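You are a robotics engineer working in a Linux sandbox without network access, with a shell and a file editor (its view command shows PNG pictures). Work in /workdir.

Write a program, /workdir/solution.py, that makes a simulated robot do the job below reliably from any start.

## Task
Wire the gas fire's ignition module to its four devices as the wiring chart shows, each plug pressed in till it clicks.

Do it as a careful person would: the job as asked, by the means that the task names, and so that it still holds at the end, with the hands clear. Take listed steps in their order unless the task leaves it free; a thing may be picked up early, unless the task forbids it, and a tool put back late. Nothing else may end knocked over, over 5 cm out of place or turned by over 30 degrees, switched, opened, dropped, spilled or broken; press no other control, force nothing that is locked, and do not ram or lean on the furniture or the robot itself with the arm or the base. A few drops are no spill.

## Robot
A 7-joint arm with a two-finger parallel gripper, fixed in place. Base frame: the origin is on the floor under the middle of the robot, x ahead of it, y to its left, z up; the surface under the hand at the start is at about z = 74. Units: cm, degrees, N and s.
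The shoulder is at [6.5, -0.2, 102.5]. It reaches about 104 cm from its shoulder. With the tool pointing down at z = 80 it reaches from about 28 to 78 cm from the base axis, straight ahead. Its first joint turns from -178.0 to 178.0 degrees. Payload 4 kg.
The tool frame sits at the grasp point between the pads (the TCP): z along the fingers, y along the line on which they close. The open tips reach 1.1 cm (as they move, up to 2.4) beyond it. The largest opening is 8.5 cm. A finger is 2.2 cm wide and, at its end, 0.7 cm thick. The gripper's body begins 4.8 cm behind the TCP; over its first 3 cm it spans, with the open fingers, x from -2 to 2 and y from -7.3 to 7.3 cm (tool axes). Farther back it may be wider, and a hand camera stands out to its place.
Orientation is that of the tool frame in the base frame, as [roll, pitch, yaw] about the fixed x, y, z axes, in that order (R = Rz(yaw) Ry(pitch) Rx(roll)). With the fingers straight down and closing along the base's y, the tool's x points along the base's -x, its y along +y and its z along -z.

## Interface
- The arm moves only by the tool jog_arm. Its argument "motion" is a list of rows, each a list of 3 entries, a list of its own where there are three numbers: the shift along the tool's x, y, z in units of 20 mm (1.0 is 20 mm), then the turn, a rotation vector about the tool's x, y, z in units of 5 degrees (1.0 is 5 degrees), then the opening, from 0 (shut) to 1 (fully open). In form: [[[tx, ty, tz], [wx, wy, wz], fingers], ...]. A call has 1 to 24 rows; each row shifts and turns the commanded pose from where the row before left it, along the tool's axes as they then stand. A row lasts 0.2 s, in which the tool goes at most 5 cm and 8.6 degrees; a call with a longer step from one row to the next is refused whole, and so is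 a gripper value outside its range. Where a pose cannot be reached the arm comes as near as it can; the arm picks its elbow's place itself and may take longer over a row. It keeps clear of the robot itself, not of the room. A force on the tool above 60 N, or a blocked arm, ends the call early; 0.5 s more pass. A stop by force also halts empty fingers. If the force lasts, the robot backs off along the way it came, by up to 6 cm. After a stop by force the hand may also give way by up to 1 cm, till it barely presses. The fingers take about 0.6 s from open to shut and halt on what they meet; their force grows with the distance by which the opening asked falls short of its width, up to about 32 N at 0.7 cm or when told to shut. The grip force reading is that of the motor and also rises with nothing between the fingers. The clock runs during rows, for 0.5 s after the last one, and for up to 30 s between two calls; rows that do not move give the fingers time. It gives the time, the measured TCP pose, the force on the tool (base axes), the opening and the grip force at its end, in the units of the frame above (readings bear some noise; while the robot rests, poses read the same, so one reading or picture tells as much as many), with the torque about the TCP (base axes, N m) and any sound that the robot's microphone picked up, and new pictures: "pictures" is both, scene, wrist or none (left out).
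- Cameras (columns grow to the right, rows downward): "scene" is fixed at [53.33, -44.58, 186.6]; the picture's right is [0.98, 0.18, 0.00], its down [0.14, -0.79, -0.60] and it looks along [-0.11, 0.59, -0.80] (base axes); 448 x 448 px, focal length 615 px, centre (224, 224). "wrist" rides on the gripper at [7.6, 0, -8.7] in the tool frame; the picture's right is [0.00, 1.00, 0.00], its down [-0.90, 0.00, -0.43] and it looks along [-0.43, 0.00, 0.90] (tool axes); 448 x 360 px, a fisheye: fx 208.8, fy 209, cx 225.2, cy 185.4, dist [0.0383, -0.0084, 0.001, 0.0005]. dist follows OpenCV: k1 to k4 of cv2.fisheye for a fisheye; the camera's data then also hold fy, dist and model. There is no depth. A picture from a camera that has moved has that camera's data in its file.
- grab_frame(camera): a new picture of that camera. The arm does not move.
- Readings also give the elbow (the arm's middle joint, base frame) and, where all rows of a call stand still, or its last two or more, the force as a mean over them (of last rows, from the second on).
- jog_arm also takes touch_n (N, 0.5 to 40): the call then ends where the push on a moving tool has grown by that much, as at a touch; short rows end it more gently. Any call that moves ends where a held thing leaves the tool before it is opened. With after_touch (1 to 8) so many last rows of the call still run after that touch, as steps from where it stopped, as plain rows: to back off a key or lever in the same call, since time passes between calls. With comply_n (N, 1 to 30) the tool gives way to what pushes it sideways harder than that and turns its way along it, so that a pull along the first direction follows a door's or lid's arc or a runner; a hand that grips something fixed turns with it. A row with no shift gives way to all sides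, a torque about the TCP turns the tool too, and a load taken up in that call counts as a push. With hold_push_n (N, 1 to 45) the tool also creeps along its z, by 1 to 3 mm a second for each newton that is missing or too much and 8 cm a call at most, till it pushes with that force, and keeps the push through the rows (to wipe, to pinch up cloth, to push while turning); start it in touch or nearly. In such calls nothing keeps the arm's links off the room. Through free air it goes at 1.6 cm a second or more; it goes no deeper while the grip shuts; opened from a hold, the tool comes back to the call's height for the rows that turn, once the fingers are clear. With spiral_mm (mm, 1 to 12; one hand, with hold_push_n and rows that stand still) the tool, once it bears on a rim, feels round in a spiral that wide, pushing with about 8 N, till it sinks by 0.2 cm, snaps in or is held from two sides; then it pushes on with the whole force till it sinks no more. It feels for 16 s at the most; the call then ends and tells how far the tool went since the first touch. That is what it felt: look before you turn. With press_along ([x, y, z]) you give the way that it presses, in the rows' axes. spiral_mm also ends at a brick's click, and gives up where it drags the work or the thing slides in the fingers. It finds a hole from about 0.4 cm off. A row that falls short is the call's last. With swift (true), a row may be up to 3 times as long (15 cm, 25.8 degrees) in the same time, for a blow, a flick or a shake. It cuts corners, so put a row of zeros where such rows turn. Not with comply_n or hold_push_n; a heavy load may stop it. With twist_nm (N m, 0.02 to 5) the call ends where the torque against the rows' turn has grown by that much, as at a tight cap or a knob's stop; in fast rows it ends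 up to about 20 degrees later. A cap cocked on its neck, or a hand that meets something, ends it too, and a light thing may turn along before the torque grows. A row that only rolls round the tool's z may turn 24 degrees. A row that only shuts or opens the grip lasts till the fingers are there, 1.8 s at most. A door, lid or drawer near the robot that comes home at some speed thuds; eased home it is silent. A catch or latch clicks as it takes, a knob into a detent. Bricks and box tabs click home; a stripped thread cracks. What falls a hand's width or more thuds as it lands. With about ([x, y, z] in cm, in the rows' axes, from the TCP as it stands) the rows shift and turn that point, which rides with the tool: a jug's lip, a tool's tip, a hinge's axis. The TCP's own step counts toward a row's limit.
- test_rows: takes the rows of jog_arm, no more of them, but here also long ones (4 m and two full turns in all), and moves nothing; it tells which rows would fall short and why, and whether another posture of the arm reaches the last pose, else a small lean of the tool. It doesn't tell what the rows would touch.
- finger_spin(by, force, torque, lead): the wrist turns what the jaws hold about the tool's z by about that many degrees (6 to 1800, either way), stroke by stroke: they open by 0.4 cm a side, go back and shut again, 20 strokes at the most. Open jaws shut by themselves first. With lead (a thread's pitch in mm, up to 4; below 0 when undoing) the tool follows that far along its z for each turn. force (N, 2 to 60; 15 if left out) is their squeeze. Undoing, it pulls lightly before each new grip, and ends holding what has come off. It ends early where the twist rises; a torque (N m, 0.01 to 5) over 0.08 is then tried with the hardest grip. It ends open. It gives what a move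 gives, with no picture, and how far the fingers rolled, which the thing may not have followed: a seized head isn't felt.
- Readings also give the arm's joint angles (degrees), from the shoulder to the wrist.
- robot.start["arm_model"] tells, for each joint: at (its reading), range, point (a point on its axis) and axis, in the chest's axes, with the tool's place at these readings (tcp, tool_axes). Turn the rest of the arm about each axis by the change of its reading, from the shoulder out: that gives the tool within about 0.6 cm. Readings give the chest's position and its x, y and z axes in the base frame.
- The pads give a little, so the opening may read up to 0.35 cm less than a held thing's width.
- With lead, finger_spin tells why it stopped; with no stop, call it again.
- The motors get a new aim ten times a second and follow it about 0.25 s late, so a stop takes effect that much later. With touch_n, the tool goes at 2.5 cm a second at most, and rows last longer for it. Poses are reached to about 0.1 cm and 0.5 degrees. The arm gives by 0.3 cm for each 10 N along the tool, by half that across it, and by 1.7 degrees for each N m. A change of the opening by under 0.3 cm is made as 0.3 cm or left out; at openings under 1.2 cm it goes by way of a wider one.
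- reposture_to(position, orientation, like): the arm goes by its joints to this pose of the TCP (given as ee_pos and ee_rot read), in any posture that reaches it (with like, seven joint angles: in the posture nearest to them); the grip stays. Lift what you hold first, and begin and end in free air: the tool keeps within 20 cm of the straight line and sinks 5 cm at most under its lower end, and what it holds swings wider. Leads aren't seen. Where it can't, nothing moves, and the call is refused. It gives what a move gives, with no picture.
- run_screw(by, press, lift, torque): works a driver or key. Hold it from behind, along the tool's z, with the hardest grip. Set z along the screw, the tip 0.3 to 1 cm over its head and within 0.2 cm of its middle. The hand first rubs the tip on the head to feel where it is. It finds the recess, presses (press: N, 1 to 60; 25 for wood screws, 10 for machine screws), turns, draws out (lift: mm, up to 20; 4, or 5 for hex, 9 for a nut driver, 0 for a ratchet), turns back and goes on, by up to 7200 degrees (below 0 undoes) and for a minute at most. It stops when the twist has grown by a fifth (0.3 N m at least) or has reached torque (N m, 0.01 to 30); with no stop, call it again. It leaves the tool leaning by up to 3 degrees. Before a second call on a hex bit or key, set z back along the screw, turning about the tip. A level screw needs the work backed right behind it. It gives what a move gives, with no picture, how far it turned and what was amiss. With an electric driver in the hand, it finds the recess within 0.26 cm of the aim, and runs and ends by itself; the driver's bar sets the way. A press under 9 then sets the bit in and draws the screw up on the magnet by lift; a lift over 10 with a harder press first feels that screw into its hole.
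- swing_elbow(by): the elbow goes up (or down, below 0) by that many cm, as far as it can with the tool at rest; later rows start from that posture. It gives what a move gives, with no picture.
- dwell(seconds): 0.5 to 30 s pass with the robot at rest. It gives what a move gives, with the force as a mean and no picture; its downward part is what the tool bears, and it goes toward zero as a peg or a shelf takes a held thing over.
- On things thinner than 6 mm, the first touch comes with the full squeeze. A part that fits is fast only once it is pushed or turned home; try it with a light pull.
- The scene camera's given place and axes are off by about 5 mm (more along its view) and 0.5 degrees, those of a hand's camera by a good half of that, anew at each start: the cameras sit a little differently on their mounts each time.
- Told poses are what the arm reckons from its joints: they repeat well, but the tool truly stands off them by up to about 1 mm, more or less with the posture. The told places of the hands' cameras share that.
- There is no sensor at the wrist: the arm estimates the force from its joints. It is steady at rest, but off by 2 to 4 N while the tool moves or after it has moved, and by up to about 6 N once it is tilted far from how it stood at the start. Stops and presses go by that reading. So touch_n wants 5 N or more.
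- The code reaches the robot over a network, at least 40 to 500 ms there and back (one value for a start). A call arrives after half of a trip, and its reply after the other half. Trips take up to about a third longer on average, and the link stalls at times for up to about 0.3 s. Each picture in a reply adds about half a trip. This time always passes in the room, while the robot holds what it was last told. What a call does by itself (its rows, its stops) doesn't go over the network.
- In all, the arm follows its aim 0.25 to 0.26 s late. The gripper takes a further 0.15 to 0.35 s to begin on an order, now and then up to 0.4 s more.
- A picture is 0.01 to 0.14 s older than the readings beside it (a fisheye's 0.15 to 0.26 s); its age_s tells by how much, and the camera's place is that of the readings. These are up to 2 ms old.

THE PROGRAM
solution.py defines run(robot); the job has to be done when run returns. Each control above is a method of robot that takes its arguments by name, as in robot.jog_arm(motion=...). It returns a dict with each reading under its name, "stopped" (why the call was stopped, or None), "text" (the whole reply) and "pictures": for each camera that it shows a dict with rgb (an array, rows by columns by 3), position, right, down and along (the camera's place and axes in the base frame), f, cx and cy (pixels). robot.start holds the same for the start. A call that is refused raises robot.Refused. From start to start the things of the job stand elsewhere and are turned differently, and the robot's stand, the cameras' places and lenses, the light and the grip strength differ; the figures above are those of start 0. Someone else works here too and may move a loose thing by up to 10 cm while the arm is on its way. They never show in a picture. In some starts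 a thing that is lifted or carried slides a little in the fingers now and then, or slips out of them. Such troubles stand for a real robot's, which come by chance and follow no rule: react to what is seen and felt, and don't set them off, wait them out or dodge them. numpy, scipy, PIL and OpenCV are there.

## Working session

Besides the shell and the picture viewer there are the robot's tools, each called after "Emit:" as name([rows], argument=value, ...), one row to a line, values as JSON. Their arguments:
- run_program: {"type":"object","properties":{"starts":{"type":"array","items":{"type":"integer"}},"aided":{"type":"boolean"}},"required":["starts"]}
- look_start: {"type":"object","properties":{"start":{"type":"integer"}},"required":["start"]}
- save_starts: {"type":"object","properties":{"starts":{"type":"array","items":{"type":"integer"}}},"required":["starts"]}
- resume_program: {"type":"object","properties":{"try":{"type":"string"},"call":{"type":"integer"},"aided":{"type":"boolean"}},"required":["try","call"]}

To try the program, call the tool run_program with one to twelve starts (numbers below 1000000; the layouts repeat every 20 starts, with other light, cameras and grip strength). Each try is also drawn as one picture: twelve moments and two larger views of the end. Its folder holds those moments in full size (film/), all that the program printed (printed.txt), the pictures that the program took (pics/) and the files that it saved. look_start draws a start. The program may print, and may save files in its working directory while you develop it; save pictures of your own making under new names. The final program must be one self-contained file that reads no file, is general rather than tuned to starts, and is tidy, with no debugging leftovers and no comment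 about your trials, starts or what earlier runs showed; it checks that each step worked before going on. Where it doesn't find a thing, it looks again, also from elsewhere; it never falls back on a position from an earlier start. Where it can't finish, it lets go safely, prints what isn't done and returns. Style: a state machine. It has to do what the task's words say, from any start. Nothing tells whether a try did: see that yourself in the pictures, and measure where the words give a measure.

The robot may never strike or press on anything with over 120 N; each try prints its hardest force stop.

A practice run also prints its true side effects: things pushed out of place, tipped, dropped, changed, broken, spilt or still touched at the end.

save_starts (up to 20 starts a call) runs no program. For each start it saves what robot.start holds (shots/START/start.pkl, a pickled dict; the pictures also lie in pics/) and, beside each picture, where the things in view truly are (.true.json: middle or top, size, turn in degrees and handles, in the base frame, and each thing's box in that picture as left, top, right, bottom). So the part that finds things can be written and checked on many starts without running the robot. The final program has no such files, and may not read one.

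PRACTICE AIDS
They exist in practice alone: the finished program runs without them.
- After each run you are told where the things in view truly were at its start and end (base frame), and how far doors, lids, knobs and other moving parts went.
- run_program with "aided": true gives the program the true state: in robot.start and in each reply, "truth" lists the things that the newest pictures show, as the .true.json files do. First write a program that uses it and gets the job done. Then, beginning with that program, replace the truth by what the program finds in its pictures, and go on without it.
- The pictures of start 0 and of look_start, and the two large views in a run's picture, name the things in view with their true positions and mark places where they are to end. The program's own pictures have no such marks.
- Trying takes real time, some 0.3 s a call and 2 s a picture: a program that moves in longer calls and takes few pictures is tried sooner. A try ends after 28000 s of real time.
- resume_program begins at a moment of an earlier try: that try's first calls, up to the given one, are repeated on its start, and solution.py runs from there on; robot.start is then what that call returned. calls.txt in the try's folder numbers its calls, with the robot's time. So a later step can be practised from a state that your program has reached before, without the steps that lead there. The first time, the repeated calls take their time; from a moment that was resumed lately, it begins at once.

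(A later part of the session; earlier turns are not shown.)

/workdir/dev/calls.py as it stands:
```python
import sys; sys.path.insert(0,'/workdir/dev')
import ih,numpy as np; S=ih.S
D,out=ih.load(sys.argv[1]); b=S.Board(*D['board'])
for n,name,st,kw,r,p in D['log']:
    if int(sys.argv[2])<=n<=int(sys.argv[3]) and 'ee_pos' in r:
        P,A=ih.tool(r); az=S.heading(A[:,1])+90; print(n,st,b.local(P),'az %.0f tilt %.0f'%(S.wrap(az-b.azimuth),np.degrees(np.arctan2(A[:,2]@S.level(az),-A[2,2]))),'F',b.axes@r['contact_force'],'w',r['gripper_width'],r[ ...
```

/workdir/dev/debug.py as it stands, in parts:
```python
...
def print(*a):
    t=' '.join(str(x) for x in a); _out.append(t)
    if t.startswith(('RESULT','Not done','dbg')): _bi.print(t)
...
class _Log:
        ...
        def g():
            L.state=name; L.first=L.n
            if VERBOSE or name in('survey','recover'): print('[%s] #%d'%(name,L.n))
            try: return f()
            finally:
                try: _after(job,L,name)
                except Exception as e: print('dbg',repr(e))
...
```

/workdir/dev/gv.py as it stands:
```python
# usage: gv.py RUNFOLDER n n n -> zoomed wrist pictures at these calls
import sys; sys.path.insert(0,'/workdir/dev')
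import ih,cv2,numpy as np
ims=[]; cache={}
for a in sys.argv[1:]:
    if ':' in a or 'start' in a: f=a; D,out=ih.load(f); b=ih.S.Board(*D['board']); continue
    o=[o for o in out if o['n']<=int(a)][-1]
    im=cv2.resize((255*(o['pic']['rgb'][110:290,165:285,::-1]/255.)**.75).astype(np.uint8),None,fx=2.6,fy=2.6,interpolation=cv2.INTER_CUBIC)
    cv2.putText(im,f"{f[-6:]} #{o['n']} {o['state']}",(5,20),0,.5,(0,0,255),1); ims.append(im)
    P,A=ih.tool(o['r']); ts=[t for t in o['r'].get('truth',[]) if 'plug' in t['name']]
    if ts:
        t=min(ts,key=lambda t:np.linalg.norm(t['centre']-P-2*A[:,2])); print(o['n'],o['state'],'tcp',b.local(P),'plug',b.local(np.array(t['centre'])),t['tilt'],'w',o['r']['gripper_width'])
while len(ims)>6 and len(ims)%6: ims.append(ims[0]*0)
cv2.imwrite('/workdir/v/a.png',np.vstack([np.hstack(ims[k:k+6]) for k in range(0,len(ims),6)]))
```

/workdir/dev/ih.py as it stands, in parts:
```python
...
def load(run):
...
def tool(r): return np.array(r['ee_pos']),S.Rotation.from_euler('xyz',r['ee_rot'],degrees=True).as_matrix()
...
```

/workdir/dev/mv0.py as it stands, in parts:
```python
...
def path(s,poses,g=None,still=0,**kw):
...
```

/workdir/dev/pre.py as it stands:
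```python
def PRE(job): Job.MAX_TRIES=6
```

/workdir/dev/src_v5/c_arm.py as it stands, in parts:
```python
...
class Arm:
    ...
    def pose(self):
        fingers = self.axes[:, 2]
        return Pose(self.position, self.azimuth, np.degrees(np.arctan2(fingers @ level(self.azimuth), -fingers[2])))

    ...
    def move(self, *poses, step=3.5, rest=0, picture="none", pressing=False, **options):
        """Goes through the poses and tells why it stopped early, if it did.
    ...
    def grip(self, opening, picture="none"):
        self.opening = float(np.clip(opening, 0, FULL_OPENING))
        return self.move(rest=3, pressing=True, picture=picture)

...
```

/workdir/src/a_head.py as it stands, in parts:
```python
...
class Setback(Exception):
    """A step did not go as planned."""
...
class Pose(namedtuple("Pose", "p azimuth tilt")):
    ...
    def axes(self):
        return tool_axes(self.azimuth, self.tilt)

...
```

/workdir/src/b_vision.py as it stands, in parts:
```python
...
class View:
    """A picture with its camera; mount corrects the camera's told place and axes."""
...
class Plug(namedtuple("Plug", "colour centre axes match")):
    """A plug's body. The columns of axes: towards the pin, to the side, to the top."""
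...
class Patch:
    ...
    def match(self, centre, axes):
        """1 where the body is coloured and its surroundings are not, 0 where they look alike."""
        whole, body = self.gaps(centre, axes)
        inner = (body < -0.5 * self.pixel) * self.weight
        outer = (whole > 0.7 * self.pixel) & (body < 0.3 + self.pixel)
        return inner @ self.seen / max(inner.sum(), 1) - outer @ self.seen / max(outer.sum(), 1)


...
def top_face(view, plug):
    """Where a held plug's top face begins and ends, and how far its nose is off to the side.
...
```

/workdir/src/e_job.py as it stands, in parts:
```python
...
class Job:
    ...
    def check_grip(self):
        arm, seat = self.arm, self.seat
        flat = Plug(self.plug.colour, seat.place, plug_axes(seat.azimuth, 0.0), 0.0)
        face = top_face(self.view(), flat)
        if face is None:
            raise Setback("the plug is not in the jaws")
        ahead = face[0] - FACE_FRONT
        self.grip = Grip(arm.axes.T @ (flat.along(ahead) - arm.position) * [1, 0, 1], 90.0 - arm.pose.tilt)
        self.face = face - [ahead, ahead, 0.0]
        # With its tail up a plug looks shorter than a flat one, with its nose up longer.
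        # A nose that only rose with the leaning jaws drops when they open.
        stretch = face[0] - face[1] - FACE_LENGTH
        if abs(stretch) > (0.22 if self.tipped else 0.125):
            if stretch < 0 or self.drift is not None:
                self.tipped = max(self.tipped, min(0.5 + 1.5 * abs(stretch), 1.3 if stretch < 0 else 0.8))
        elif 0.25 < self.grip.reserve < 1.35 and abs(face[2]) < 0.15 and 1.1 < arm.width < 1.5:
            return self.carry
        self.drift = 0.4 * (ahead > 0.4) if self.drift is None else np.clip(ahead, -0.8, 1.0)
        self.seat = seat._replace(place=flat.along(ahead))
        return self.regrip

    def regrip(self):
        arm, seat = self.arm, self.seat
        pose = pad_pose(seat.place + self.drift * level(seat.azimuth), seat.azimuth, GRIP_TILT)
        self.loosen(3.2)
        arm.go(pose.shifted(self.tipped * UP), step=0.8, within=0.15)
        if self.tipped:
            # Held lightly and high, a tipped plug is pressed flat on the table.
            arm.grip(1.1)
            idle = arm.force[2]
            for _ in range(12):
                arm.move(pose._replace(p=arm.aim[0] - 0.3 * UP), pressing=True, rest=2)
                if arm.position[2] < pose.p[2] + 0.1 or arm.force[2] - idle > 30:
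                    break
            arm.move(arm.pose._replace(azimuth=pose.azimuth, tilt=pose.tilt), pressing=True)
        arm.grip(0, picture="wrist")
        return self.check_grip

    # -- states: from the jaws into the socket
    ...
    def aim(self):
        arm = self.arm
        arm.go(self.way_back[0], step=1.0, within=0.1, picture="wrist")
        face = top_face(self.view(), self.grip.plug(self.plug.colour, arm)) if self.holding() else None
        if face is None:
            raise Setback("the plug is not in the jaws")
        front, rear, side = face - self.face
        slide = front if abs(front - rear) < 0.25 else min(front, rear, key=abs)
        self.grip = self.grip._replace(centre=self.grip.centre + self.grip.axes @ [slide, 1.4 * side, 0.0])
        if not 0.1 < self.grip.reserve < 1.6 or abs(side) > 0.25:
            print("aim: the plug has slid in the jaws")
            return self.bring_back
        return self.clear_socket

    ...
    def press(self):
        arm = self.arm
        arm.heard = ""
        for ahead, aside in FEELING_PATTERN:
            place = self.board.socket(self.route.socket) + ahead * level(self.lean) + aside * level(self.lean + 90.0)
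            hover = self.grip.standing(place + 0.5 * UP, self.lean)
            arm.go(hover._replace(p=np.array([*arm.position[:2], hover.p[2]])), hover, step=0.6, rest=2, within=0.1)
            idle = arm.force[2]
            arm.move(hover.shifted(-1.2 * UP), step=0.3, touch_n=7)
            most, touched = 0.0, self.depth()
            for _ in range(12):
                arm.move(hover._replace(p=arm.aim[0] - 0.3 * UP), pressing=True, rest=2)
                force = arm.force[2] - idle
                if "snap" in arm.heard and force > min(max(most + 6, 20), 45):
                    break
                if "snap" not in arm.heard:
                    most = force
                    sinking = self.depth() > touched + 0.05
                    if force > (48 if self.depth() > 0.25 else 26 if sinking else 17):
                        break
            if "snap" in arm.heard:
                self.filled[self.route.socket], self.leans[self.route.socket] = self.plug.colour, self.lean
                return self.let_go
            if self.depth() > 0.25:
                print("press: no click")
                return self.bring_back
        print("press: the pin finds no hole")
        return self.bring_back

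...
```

View /workdir/v/a.png

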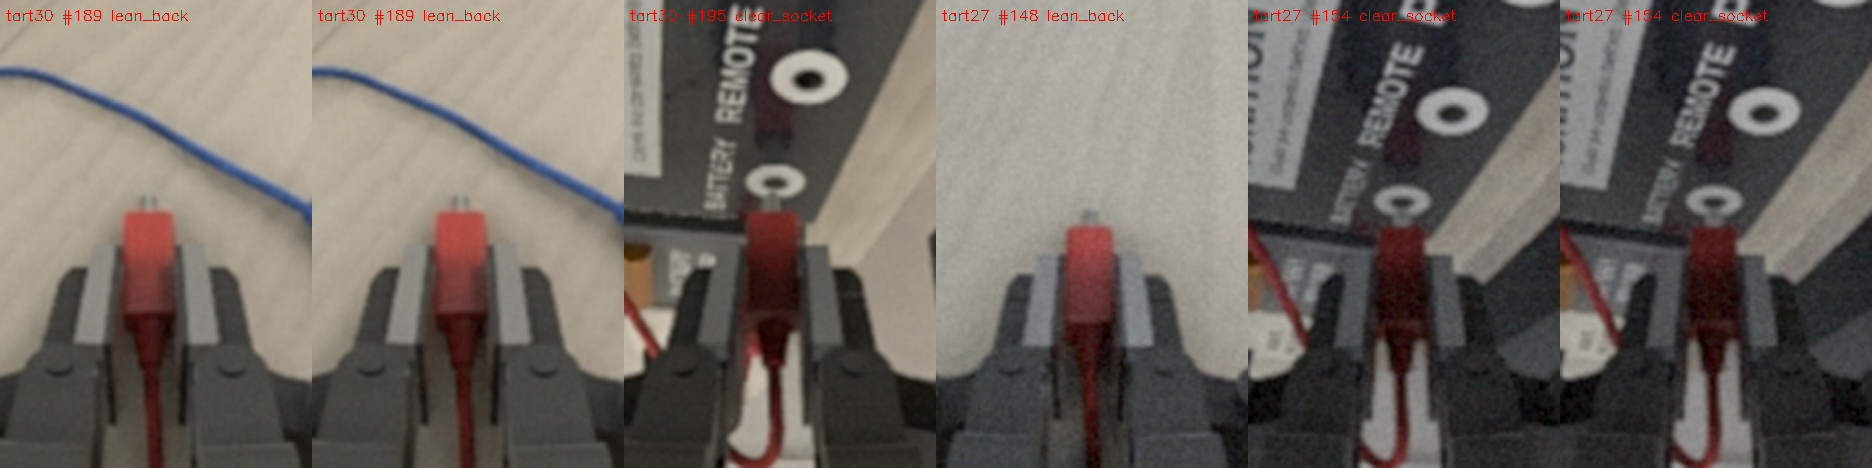

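```bash
cd /workdir && python3 - <<'E'
import glob,re,numpy as np
R=[]
for f in sorted(glob.glob('runs/02[12]_*/dbg.txt')):
    cg=None; rows=[]
    for l in open(f):
        m=re.match(r'    (check_grip|aim) #\d+: w (\S+) reserve (\S+) face \[(.*?)\] true off \[(.*?)\] tilt (\d+)',l)
        if not m: continue
        face=np.array(m[4].split(),float); off=np.array(m[5].split(),float)
        if m[1]=='check_grip': cg=(face,off,int(m[6]),float(m[2]))
        else: rows.append([face[2],off[1],cg[0][2],cg[1][1],cg[0][0]-cg[0][1]-2.84,cg[2],off[2],int(m[6]),face[0]-face[1]-2.84,cg[3]])
    rows=np.array(rows); R.append(rows); print(f.split('/')[1],'side mean %.2f sd %.2f  true mean %.2f sd %.2f  stretch med %.2f'%(rows[:,0].mean(),rows[:,0].std(),rows[:,1].mean(),rows[:,1].std(),np.median(rows[:,4])))
R=np.vstack(R)
for name,x,y in (('aim side',R[:,0],R[:,1]),('cg side vs aim true',R[:,2],R[:,1]),('stretch->tilt',R[:,4],R[:,5]),('stretch->offz',R[:,4],R[:,6])):
    p=np.polyfit(x,y,1); print(name,p,'sd before %.3f after %.3f'%(y.std(),(y-np.polyval(p,x)).std()))
print(np.c_[R[:,4],R[:,8],R[:,5],R[:,6],R[:,7]][np.abs(R[:,5]-90)>3])
print(np.percentile(R[np.abs(R[:,5]-90)<2,4],[1,5,10,25,50,75,90,95,99]))
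E
```

```text
021_start1 side mean -0.01 sd 0.09  true mean 0.01 sd 0.07  stretch med 0.02
021_start13 side mean 0.04 sd 0.10  true mean 0.04 sd 0.08  stretch med -0.01
021_start15 side mean -0.03 sd 0.07  true mean -0.03 sd 0.07  stretch med 0.03
021_start16 side mean -0.05 sd 0.05  true mean -0.03 sd 0.09  stretch med 0.01
021_start17 side mean -0.05 sd 0.05  true mean -0.04 sd 0.06  stretch med 0.01
021_start18 side mean 0.01 sd 0.08  true mean -0.00 sd 0.09  stretch med -0.01
021_start19 side mean 0.02 sd 0.07  true mean -0.03 sd 0.09  stretch med 0.00
021_start25 side mean 0.01 sd 0.08  true mean -0.02 sd 0.11  stretch med 0.02
021_start26 side mean -0.01 sd 0.06  true mean -0.04 sd 0.08  stretch med 0.02
021_start28 side mean 0.03 sd 0.07  true mean 0.04 sd 0.14  stretch med 0.01
021_start34 side mean 0.01 sd 0.05  true mean 0.02 sd 0.06  stretch med 0.01
021_start4 side mean -0.01 sd 0.06  true mean -0.00 sd 0.05  stretch med -0.01
022_start20 side mean -0.05 sd 0.06  true mean -0.02 sd 0.09  stretch med 0.01
022_start22 side mean -0.03 sd 0.08  true mean -0.03 sd 0.13  stretch med 0.01
022_start23 side mean 0.00 sd 0.10  true mean -0.01 sd 0.14  stretch med -0.01
022_start27 side mean -0.01 sd 0.06  true mean 0.03 sd 0.04  stretch med 0.02
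022_start29 side mean -0.04 sd 0.06  true mean -0.05 sd 0.07  stretch med 0.03
022_start30 side mean 0.06 sd 0.09  true mean 0.02 sd 0.11  stretch med 0.00
022_start31 side mean -0.03 sd 0.05  true mean -0.06 sd 0.14  stretch med 0.00
022_start32 side mean -0.04 sd 0.07  true mean -0.04 sd 0.09  stretch med 0.00
022_start46 side mean 0.01 sd 0.04  true mean 0.00 sd 0.08  stretch med 0.01
022_start48 side mean -0.01 sd 0.04  true mean 0.03 sd 0.05  stretch med 0.02
022_start57 side mean -0.03 sd 0.07  true mean -0.02 sd 0.05  stretch med 0.03
022_start58 side mean 0.07 sd 0.09  true mean 0.03 sd 0.09  stretch med 0.01
aim side [ 0.8983319  -0.00338619] sd before 0.095 after 0.066
cg side vs aim true [ 0.5369256  -0.00624957] sd before 0.095 after 0.092
stretch->tilt [24.47762896 89.34622208] sd before 1.667 after 1.327
stretch->offz [-0.22525786  0.05228901] sd before 0.075 after 0.075
[[ 1.5e-01  1.7e-01  9.4e+01  1.6e-01  4.0e+00]
 [-7.0e-02 -1.0e-01  8.5e+01  1.9e-01  5.0e+00]
 [ 7.0e-02  6.0e-02  9.5e+01  2.2e-01  6.0e+00]
 [-9.0e-02 -6.0e-02  8.4e+01  1.7e-01  5.0e+00]
 [-8.0e-02 -1.0e-01  8.2e+01  2.9e-01  7.0e+00]
 [-1.0e-01 -1.4e-01  8.2e+01  2.5e-01  8.0e+00]
 [-1.1e-01 -5.0e-02  8.1e+01  2.4e-01  5.0e+00]
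 [-1.0e-01 -8.0e-02  8.5e+01  1.1e-01  5.0e+00]
 [-7.0e-02 -1.4e-01  8.1e+01  3.2e-01  8.0e+00]
 [-1.0e-01 -1.3e-01  8.2e+01  2.7e-01  7.0e+00]
 [-4.0e-02 -6.0e-02  8.6e+01  1.7e-01  3.0e+00]]
[-0.0425 -0.03   -0.02   -0.01    0.01    0.03    0.06    0.0725  0.1025]
```

```bash
cd /workdir && cat dev/ih.py | head -22; cat > /tmp/side.py <<'E'
import sys,glob; sys.path.insert(0,'/workdir/dev')
import ih,numpy as np; S=ih.S
R=[]
for d in sorted(glob.glob('/workdir/runs/02[12]_*')):
    f=d.split('/')[-1]; D,out=ih.load(f)
    for o in out:
        if o['state']!='aim': continue
        P,A=ih.tool(o['r']); g=S.USUAL_GRIP
        ts=[t for t in o['r'].get('truth',[]) if 'plug' in t['name']]
        t=min(ts,key=lambda t:np.linalg.norm(t['centre']-P-A@g.centre))
        pl=S.Plug(t['name'].split()[0],P+A@g.centre,A@g.axes,0)
        face=S.top_face(S.View(o['pic'],D['mount']),pl)
        if face is None: continue
        R.append([face[2],(pl.axes.T@(t['centre']-pl.centre))[1]])
R=np.array(R); p=np.polyfit(R[:,0],R[:,1],1); print(len(R),p,R.std(0),(R[:,1]-np.polyval(p,R[:,0])).std(),np.abs(R[:,1]-R[:,0]).max(),np.abs(R).max(0))
E
python3 /tmp/side.py
```

```text
import sys,pickle,glob,cv2,numpy as np
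sys.path.insert(0,'/workdir'); sys.path.insert(0,'/workdir/dev')
import solution as S, lib0
np.set_printoptions(precision=2,suppress=True,linewidth=200)
def load(run):
    d=glob.glob(f'/workdir/runs/{run:03d}_*')[0] if isinstance(run,int) else '/workdir/runs/'+run
    D=pickle.load(open(d+'/log.pkl','rb'))
    files=sorted(glob.glob(d+'/pics/*_wrist.png'))
    pics=[(f,lib0.loadpic(f)) for f in files]
    out=[];k=1
    for n,name,state,kw,r,p in D['log']:
        if 'wrist' in p:
            c=[i for i in range(k,len(pics)) if np.allclose(pics[i][1]['position'],p['wrist']['position'],atol=.011)]
            if not c: continue
            k=c[0]+1
            pic=dict(p['wrist'],rgb=pics[c[0]][1]['rgb'])
            out.append(dict(n=n,state=state,r=r,pic=pic,file=pics[c[0]][0][-13:-10]))
    return D,out
def tool(r): return np.array(r['ee_pos']),S.Rotation.from_euler('xyz',r['ee_rot'],degrees=True).as_matrix()
if __name__=='__main__':
    D,out=load(8); ims=[]
    for o in out:
219 [ 0.14 -0.01] [0.05 0.05] 0.046901401845557314 0.24892588969872476 [0.21 0.17]
```

```bash
cd /workdir && sed -n '/SOCKET 2 try 1/,/SOCKET 0 try 1/p' runs/022_start32/dbg.txt | cut -c1-200; python3 dev/gv.py 022_start32 163 173 184 197 207 217 225 228 231 234 237 238
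```

```text
  SOCKET 2 try 1 r [18.01 -9.8   0.81] az-62 dip7 m0.92 | err [-0.06  0.    0.02] ang 89 tilt 85 cost 2.1
    pick tilt 0 open 3.0 cost 0.0 az -62; seat [20.5  2. ] az -60 straight -90 cost 1.4 
    check_grip #161: w 1.27 reserve 1.12 face [ 1.5  -1.09 -0.03] true off [-0.11  0.01  0.37] tilt 76 
      #170 jog_ t=437 p=[50.74 -6.45 76.25] F=[-5.24 -1.19  5.08] w=1.39 J=[ 68  79  60 123 -30   5 -70] stopped in row 3: the held thing left the tool; the commanded pose is now the measured one
    FLATTEN 0.88 2.35/2 3.38/1 3.39/1 3.16/4 3.05/9 2.96/14 2.25/5 2.25/1 2.25/1
    check_grip #172: w 1.39 reserve 1.95 face [ 1.49 -1.36  0.59] true off [-0.01  0.48  0.17] tilt 91 
    FLATTEN 0.88 2.25/1 3.30/-0 3.45/3 3.43/9 3.37/15 3.33/22 3.30/27 3.28/34 3.53/7 3.54/7
    check_grip #182: w 0.89 reserve 0.32 face [ 1.5  -1.77  0.07] true off [-0.01  0.11  0.27] tilt 90 
      #195 jog_ t=474 p=[51.89 -8.11 77.63] F=[-3.3 -0.1  4.3] w=0.72 J=[ 64  76  60 124 -29   2 -67] stopped in row 1: the held thing left the tool; the commanded pose is now the measured one
    FLATTEN 1.24 3.67/3 3.23/2 3.68/1 3.74/1 3.54/4 3.43/10 3.38/15 3.35/20 3.32/27 3.30/34 3.63/4 3.63/4
    check_grip #196: w 0.67 reserve 0.60 face [ 1.5  -1.62  0.06] true off [-0.    0.24  0.26] tilt 90 
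    FLATTEN 1.24 3.56/2 3.68/1 3.69/1 3.50/4 3.43/9 3.39/14 3.33/22 3.29/28 3.26/33 3.50/8 3.50/8
    check_grip #207: w 0.91 reserve 0.77 face [ 1.51 -0.67  0.15] true off [0.02 0.21 0.26] tilt 90 
    FLATTEN 1.30 
regrip: the plug will not sit well in the jaws
[recover] #207
      #208 jog_ t=502 p=[51.86 -8.12 77.63] F=[-3.1 -0.5  5.6] w=0.72 J=[ 64  77  60 124 -29   2 -67] stopped in row 1: the force on the tool changed by as much as was asked; the commanded pose now li
[survey] #209
    r [21.65  0.27  0.75] az-37 dip0 m0.89 | err [-0.1  -0.03 -0.14] ang 180 tilt 90
    t=522 filled [1, 5, 6] loops {'r': '9/0..20', 'g': '20/-0..7'} h [('g', 0.1, 1)]
  SOCKET 2 try 2 r [21.61  0.33  0.63] az-37 dip0 m0.85 | err [-0.14  0.03 -0.27] ang 180 tilt 90 cost 2.7
    pick tilt 0 open 3.0 cost 0.6 az -37; seat [19.  6.] az -60 straight -90 cost 1.4 
    check_grip #226: w 1.37 reserve 2.14 face [ 1.5  -1.54  0.25] true off [-0.23  0.19  0.36] tilt 94 
    check_grip #229: w 1.32 reserve 2.13 face [ 1.5  -1.35 -0.01] true off [-0.17  0.09  0.47] tilt 85 
    check_grip #232: w 1.37 reserve 2.10 face [ 1.5  -1.27  0.46] true off [-0.14  0.35  0.27] tilt 84 
    check_grip #235: w 1.37 reserve 2.05 face [ 1.5  -1.28  0.46] true off [-0.09  0.32  0.26] tilt 85 
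    check_grip #238: w 1.37 reserve 2.14 face [ 1.5  -1.29  0.48] true off [-0.13  0.31  0.27] tilt 85 
regrip: the plug will not sit well in the jaws
[recover] #238
[survey] #240
    r [23.15 -1.98  1.02] az-50 dip8 m0.93 | err [-0.11  0.01 -0.07] ang 160 tilt 82
    t=596 filled [1, 5, 6] loops {'r': '9/-0..22', 'g': '21/-0..6'} h [('g', 0.1, 1)]
  SOCKET 2 try 3 r [23.15 -1.96  1.03] az-50 dip8 m0.92 | err [-0.1   0.04 -0.07] ang 160 tilt 82 cost 2.2
    pick tilt 0 open 3.0 cost 0.0 az -50; seat [19.  6.] az -60 straight -90 cost 1.4 
    check_grip #258: w 1.32 reserve 0.77 face [ 1.5  -1.3  -0.03] true off [0.05 0.02 0.17] tilt 86 
    carry [([18.0, 4.0, 4.0], -58), ([7.0, 6.0, 6.0], -53), ([-0.0, 6.0, 5.0], -53)] room/slack/drag [ 1.16 19.15  0.  ] maxF 2
    aim #263: w 1.32 reserve 0.75 face [ 1.51 -1.27 -0.01] true off [0.07 0.11 0.17] tilt 3 lean -53
    press: -0.51/1 0.36/-1s 0.35/6 0.39/13 0.48/18 0.82/18! 0.90/22 0.90/29
[survey] #275
    t=676 filled [1, 2, 5, 6] loops {'r': '9/-2..7', 'g': '20/-0..6'} h [('r', 0.1, 3), ('g', 0.1, 1)]
  SOCKET 0 try 1 b [15.68 -2.5   0.63] az14 dip-0 m0.85 | err [-0.08 -0.08  0.03] ang 179 tilt 90 cost 4.6
161 lean_back tcp [19.45  3.77  2.35] plug [20.55  1.9   1.  ] 76 w 1.27
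172 regrip tcp [19.48  3.65  2.25] plug [21.45  1.2   0.8 ] 91 w 1.39
182 regrip tcp [20.72  1.92  3.54] plug [21.55  0.7   0.9 ] 90 w 0.89
196 regrip tcp [20.65  1.99  3.63] plug [21.75  0.6   0.9 ] 90 w 0.67
207 regrip tcp [20.58  1.98  3.5 ] plug [21.75  0.4   0.9 ] 90 w 0.91
217 approach tcp [21.97 -0.07  7.27] plug [21.75  0.3   0.9 ] 90 w 3.65
217 approach tcp [21.97 -0.07  7.27] plug [21.75  0.3   0.9 ] 90 w 3.65
226 lean_back tcp [17.94  7.85  2.28] plug [19.64  5.3   1.  ] 94 w 1.37
229 regrip tcp [18.72  6.46  2.45] plug [20.34  3.8   1.1 ] 85 w 1.32
232 regrip tcp [19.78  4.54  2.48] plug [21.65  2.    0.9 ] 84 w 1.37
235 regrip tcp [20.91  2.74  2.44] plug [22.75  0.2   0.9 ] 85 w 1.37
238 regrip tcp [21.91  0.9   2.45] plug [23.75 -1.7   0.9 ] 85 w 1.37
```

View /workdir/v/a.png

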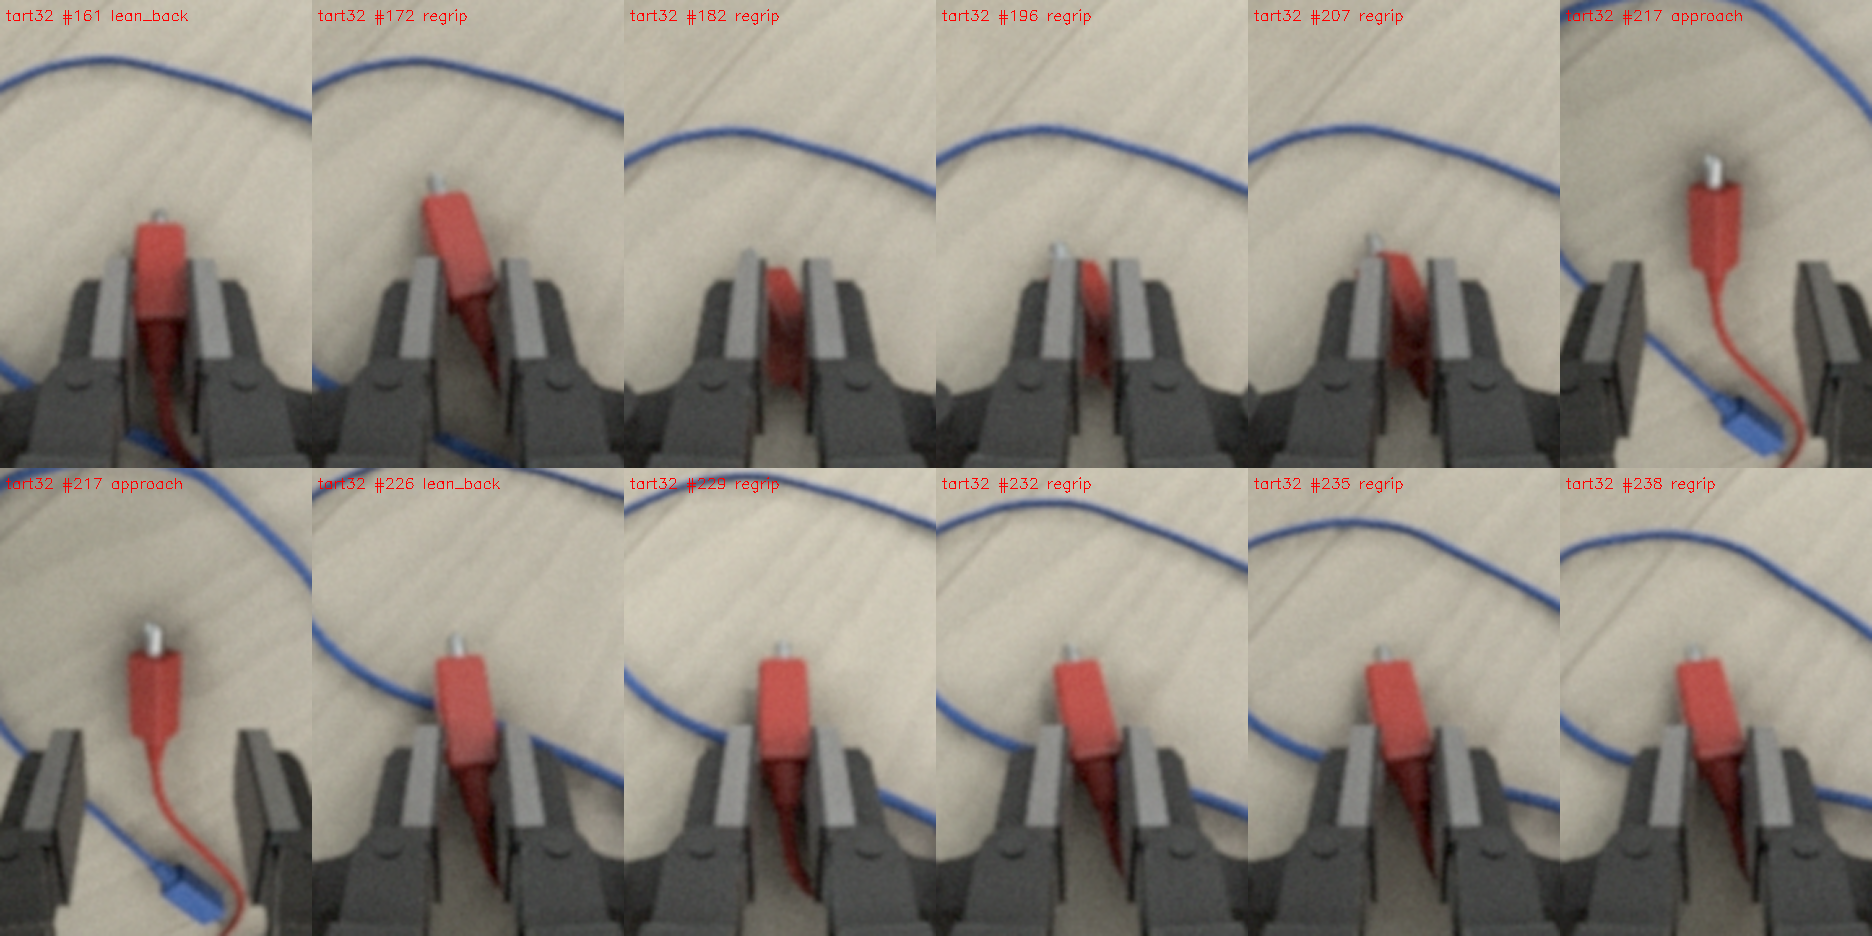

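```bash
cd /workdir && cp -r src dev/src_v6 && python3 - <<'E'
def sub(p,*pairs):
    s=open(p).read()
    for a,b in pairs:
        assert s.count(a)==1,(p,a,s.count(a)); s=s.replace(a,b)
    open(p,'w').write(s)
sub('src/e_job.py',
("self.face = face - [ahead, ahead, 0.0]","self.face = face[:2] - ahead"),
("""        if abs(stretch) > (0.22 if self.tipped else 0.125):
""","""        if not (abs(stretch) < 0.22 if self.tipped else -0.065 < stretch < 0.125):
"""),
("min(0.5 + 1.5 * abs(stretch), 1.3 if stretch < 0 else 0.8))","np.clip(0.5 + 1.5 * abs(stretch), 0.7, 1.3 if stretch < 0 else 0.8))"),
("""            arm.move(arm.pose._replace(azimuth=pose.azimuth, tilt=pose.tilt), pressing=True)
""","""            arm.move(arm.pose._replace(azimuth=pose.azimuth, tilt=pose.tilt), pressing=True)
            if arm.position[2] > pose.p[2] + 0.5:
                raise Setback("the plug will not lie flat")
"""),
("""        front, rear, side = face - self.face
""","""        front, rear = face[:2] - self.face
"""),
("""self.grip.centre + self.grip.axes @ [slide, 1.4 * side, 0.0])
        if not 0.1 < self.grip.reserve < 1.6 or abs(side) > 0.25:""","""self.grip.centre + slide * self.grip.axes[:, 0])
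        if not 0.1 < self.grip.reserve < 1.6 or abs(face[2]) > 0.3:"""),
("force > min(max(most + 6, 20), 45)","force > np.clip(most + 6, 20, 31)"))
E
./build.sh 0 dev/pre.py; awk 'length>120{print FILENAME": "FNR": "length}' src/*.py; sed -n '/def check_grip/,/def let_go/p' src/e_job.py; sed -n '/SOCKET 3 try 2/,/SOCKET 7 try 1/p' runs/022_start58/dbg.txt | cut -c1-200; python3 dev/calls.py 022_start58 283 300
```

```text
    def check_grip(self):
        arm, seat = self.arm, self.seat
        flat = Plug(self.plug.colour, seat.place, plug_axes(seat.azimuth, 0.0), 0.0)
        face = top_face(self.view(), flat)
        if face is None:
            raise Setback("the plug is not in the jaws")
        ahead = face[0] - FACE_FRONT
        self.grip = Grip(arm.axes.T @ (flat.along(ahead) - arm.position) * [1, 0, 1], 90.0 - arm.pose.tilt)
        self.face = face[:2] - ahead
        # With its tail up a plug looks shorter than a flat one, with its nose up longer.
        # A nose that only rose with the leaning jaws drops when they open.
        stretch = face[0] - face[1] - FACE_LENGTH
        if not (abs(stretch) < 0.22 if self.tipped else -0.065 < stretch < 0.125):
            if stretch < 0 or self.drift is not None:
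                self.tipped = max(self.tipped, np.clip(0.5 + 1.5 * abs(stretch), 0.7, 1.3 if stretch < 0 else 0.8))
        elif 0.25 < self.grip.reserve < 1.35 and abs(face[2]) < 0.15 and 1.1 < arm.width < 1.5:
            return self.carry
        self.drift = 0.4 * (ahead > 0.4) if self.drift is None else np.clip(ahead, -0.8, 1.0)
        self.seat = seat._replace(place=flat.along(ahead))
        return self.regrip

    def regrip(self):
        arm, seat = self.arm, self.seat
        pose = pad_pose(seat.place + self.drift * level(seat.azimuth), seat.azimuth, GRIP_TILT)
        self.loosen(3.2)
        arm.go(pose.shifted(self.tipped * UP), step=0.8, within=0.15)
        if self.tipped:
            # Held lightly and high, a tipped plug is pressed flat on the table.
            arm.grip(1.1)
            idle = arm.force[2]
            for _ in range(12):
                arm.move(pose._replace(p=arm.aim[0] - 0.3 * UP), pressing=True, rest=2)
                if arm.position[2] < pose.p[2] + 0.1 or arm.force[2] - idle > 30:
                    break
            arm.move(arm.pose._replace(azimuth=pose.azimuth, tilt=pose.tilt), pressing=True)
            if arm.position[2] > pose.p[2] + 0.5:
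                raise Setback("the plug will not lie flat")
        arm.grip(0, picture="wrist")
        return self.check_grip

    # -- states: from the jaws into the socket

    def carry(self):
        arm, socket = self.arm, self.route.socket
        for way in plan_carries(self.scene, arm, self.route, self.grip, self.seat.straight, self.tried[socket])[::10]:
            if arm.can_reach(*way, way[-1].shifted(-3.3 * UP)):
                break
        else:
            raise Setback("the arm cannot bring the plug to its socket")
        self.tried[socket].append(way[2].point(CAMERA))
        self.lean, self.way_back = way[-1].azimuth, way[:1]
        for pose in way[1:]:
            arm.go(*self.way_back[:len(self.way_back) == 1], pose, step=2.5, touch_n=SNAG_N)
            self.way_back.insert(0, pose)
            if not self.holding():
                raise Setback("the plug slipped out")
        return self.aim

    def aim(self):
        arm = self.arm
        arm.go(self.way_back[0], step=1.0, within=0.1, picture="wrist")
        face = top_face(self.view(), self.grip.plug(self.plug.colour, arm)) if self.holding() else None
        if face is None:
            raise Setback("the plug is not in the jaws")
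        front, rear = face[:2] - self.face
        slide = front if abs(front - rear) < 0.25 else min(front, rear, key=abs)
        self.grip = self.grip._replace(centre=self.grip.centre + slide * self.grip.axes[:, 0])
        if not 0.1 < self.grip.reserve < 1.6 or abs(face[2]) > 0.3:
            print("aim: the plug has slid in the jaws")
            return self.bring_back
        return self.clear_socket

    def clear_socket(self):
        arm = self.arm
        low = self.grip.standing(self.board.socket(self.route.socket) + 0.25 * UP, self.lean)
        for reach in (2.0, 3.0):
            arm.go(low, step=0.6, within=0.15, picture="wrist")
            if not lead_at_pin(self.view(), self.grip.plug(self.plug.colour, arm)):
                break
            for u, v in ((reach, 0), (-reach, 0), (0, 0.6 * reach), (0, -0.6 * reach)):
                arm.move(low.shifted([u, v, 0] @ self.board.axes), step=0.6, touch_n=6)
                arm.move(low, step=0.6)
        return self.press

    def press(self):
        arm = self.arm
        arm.heard = ""
        for ahead, aside in FEELING_PATTERN:
            place = self.board.socket(self.route.socket) + ahead * level(self.lean) + aside * level(self.lean + 90.0)
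            hover = self.grip.standing(place + 0.5 * UP, self.lean)
            arm.go(hover._replace(p=np.array([*arm.position[:2], hover.p[2]])), hover, step=0.6, rest=2, within=0.1)
            idle = arm.force[2]
            arm.move(hover.shifted(-1.2 * UP), step=0.3, touch_n=7)
            most, touched = 0.0, self.depth()
            for _ in range(12):
                arm.move(hover._replace(p=arm.aim[0] - 0.3 * UP), pressing=True, rest=2)
                force = arm.force[2] - idle
                if "snap" in arm.heard and force > np.clip(most + 6, 20, 31):
                    break
                if "snap" not in arm.heard:
                    most = force
                    sinking = self.depth() > touched + 0.05
                    if force > (48 if self.depth() > 0.25 else 26 if sinking else 17):
                        break
            if "snap" in arm.heard:
                self.filled[self.route.socket], self.leans[self.route.socket] = self.plug.colour, self.lean
                return self.let_go
            if self.depth() > 0.25:
                print("press: no click")
                return self.bring_back
        print("press: the pin finds no hole")
        return self.bring_back

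    def let_go(self):
  SOCKET 3 try 2 b [14.93  3.6   0.63] az-101 dip0 m0.87 | err [0.09 0.17 0.03] ang 0 tilt 90 cost 4.9
    pick tilt 0 open 3.0 cost 0.0 az -101; seat [14.5 16. ] az -75 straight -90 cost 4.4 
    check_grip #250: w 1.27 reserve 1.42 face [ 1.5  -1.33  0.06] true off [ 0.1  -0.05  0.07] tilt 90 
    check_grip #253: w 1.31 reserve 0.84 face [ 1.5  -1.34  0.16] true off [ 0.08 -0.04  0.07] tilt 90 
    carry [([14.0, 12.0, 9.0], -67), ([11.0, 10.0, 12.0], -35), ([0.0, 2.0, 5.0], -35)] room/slack/drag [ 1.23 18.61  0.  ] maxF 4
    aim #258: w 1.27 reserve 0.91 face [ 1.5  -1.4   0.15] true off [ 0.04  0.11 -0.06] tilt 1 lean -35
    press: -0.49/-1 0.04/0s 0.04/7 0.04/14 0.04/20 0.06/7 -0.12/-2 -0.51/-2 -0.01/-1s -0.01/6 -0.01/12 -0.01/19 0.29/3 -0.32/-2 -0.53/-2 0.06/-1s 0.27/2 0.38/5 0.54/9 0.74/11 0.96/13! 0.96/20
      #286 jog_ t=710 p=[42.07 24.79 89.8 ] F=[ 2.2  0.  -5.2] w=2.17 J=[ 25  49  -4  69  -8  94 -17] stopped in row 15: the force on the tool changed by as much as was asked; the commanded pose now l
[survey] #286
      #289 jog_ t=712 p=[41.9  24.69 90.22] F=[-0.1 -0.5 -8.3] w=2.17 J=[ 25  48  -4  69  -8  94 -17] stopped in row 1: the force on the tool changed by as much as was asked; the commanded pose now li
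    t=731 filled [0, 1, 2, 3, 5, 6] loops {'r': '10/-0..12', 'b': '10/-0..9', 'g': '19/-1..4'} h [('r', 0.1, 2), ('b', 0.1, 2), ('g', 0.1, 3), ('g', 0.1, 4)]
  SOCKET 7 try 1 y [21.65 10.29  0.63] az-24 dip-0 m0.90 | err [0.16 0.05 0.03] ang 179 tilt 90 cost 6.0
283 let_go [1.33 1.12 7.12] az -35 tilt -33 F [ 0.43 -0.85 -1.1 ] w 2.2 0.0 3 
284 let_go [ 5.91 -2.21 15.8 ] az -35 tilt -33 F [ 1.56 -1.55 -5.2 ] w 2.17 0.0 15 stopped in row 15: the force on the tool changed b
287 survey [ 5.72 -2.17 16.22] az -36 tilt -34 F [-0.42 -0.29 -8.3 ] w 2.17 0.0 1 stopped in row 1: the force on the tool changed by
290 survey [ 5.92 -2.16 14.34] az -85 tilt -15 F [ 0.77  0.78 -2.2 ] w 2.17 0.0 9 
291 survey [ 5.95 -2.2  16.17] az -85 tilt -15 F [ 1.48  1.35 -2.8 ] w 2.2 0.1 1 
292 survey [ 5.71 -2.13 23.98] az -85 tilt -0 F [-0.63 -1.35 -1.  ] w 2.2 0.0 4 
293 survey [ 15.02 -20.96  23.98] az 0 tilt -0 F [ 1.62  1.21 -0.6 ] w 8.51 0.1 15 
294 survey [13.98 -0.   24.01] az 0 tilt 0 F [1.91 0.08 0.4 ] w 8.51 0.0 7 
295 survey [15.03 21.06 23.95] az 0 tilt 0 F [ 1.64 -1.76 -0.9 ] w 8.51 0.2 7 
296 survey [-1.04 11.01 24.04] az 0 tilt -0 F [ 3.82 -0.83 -1.6 ] w 8.51 0.0 7 
297 survey [ -1.18 -11.03  24.  ] az -0 tilt 0 F [2.33 1.64 0.6 ] w 8.51 0.0 7 
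298 approach [21.95 10.2   7.2 ] az -25 tilt 0 F [ 1.62  1.35 -0.8 ] w 3.65 0.1 17 
300 take [22.05 10.14  4.57] az -24 tilt -0 F [1.34 0.36 0.9 ] w 2.96 0.0 3 
```

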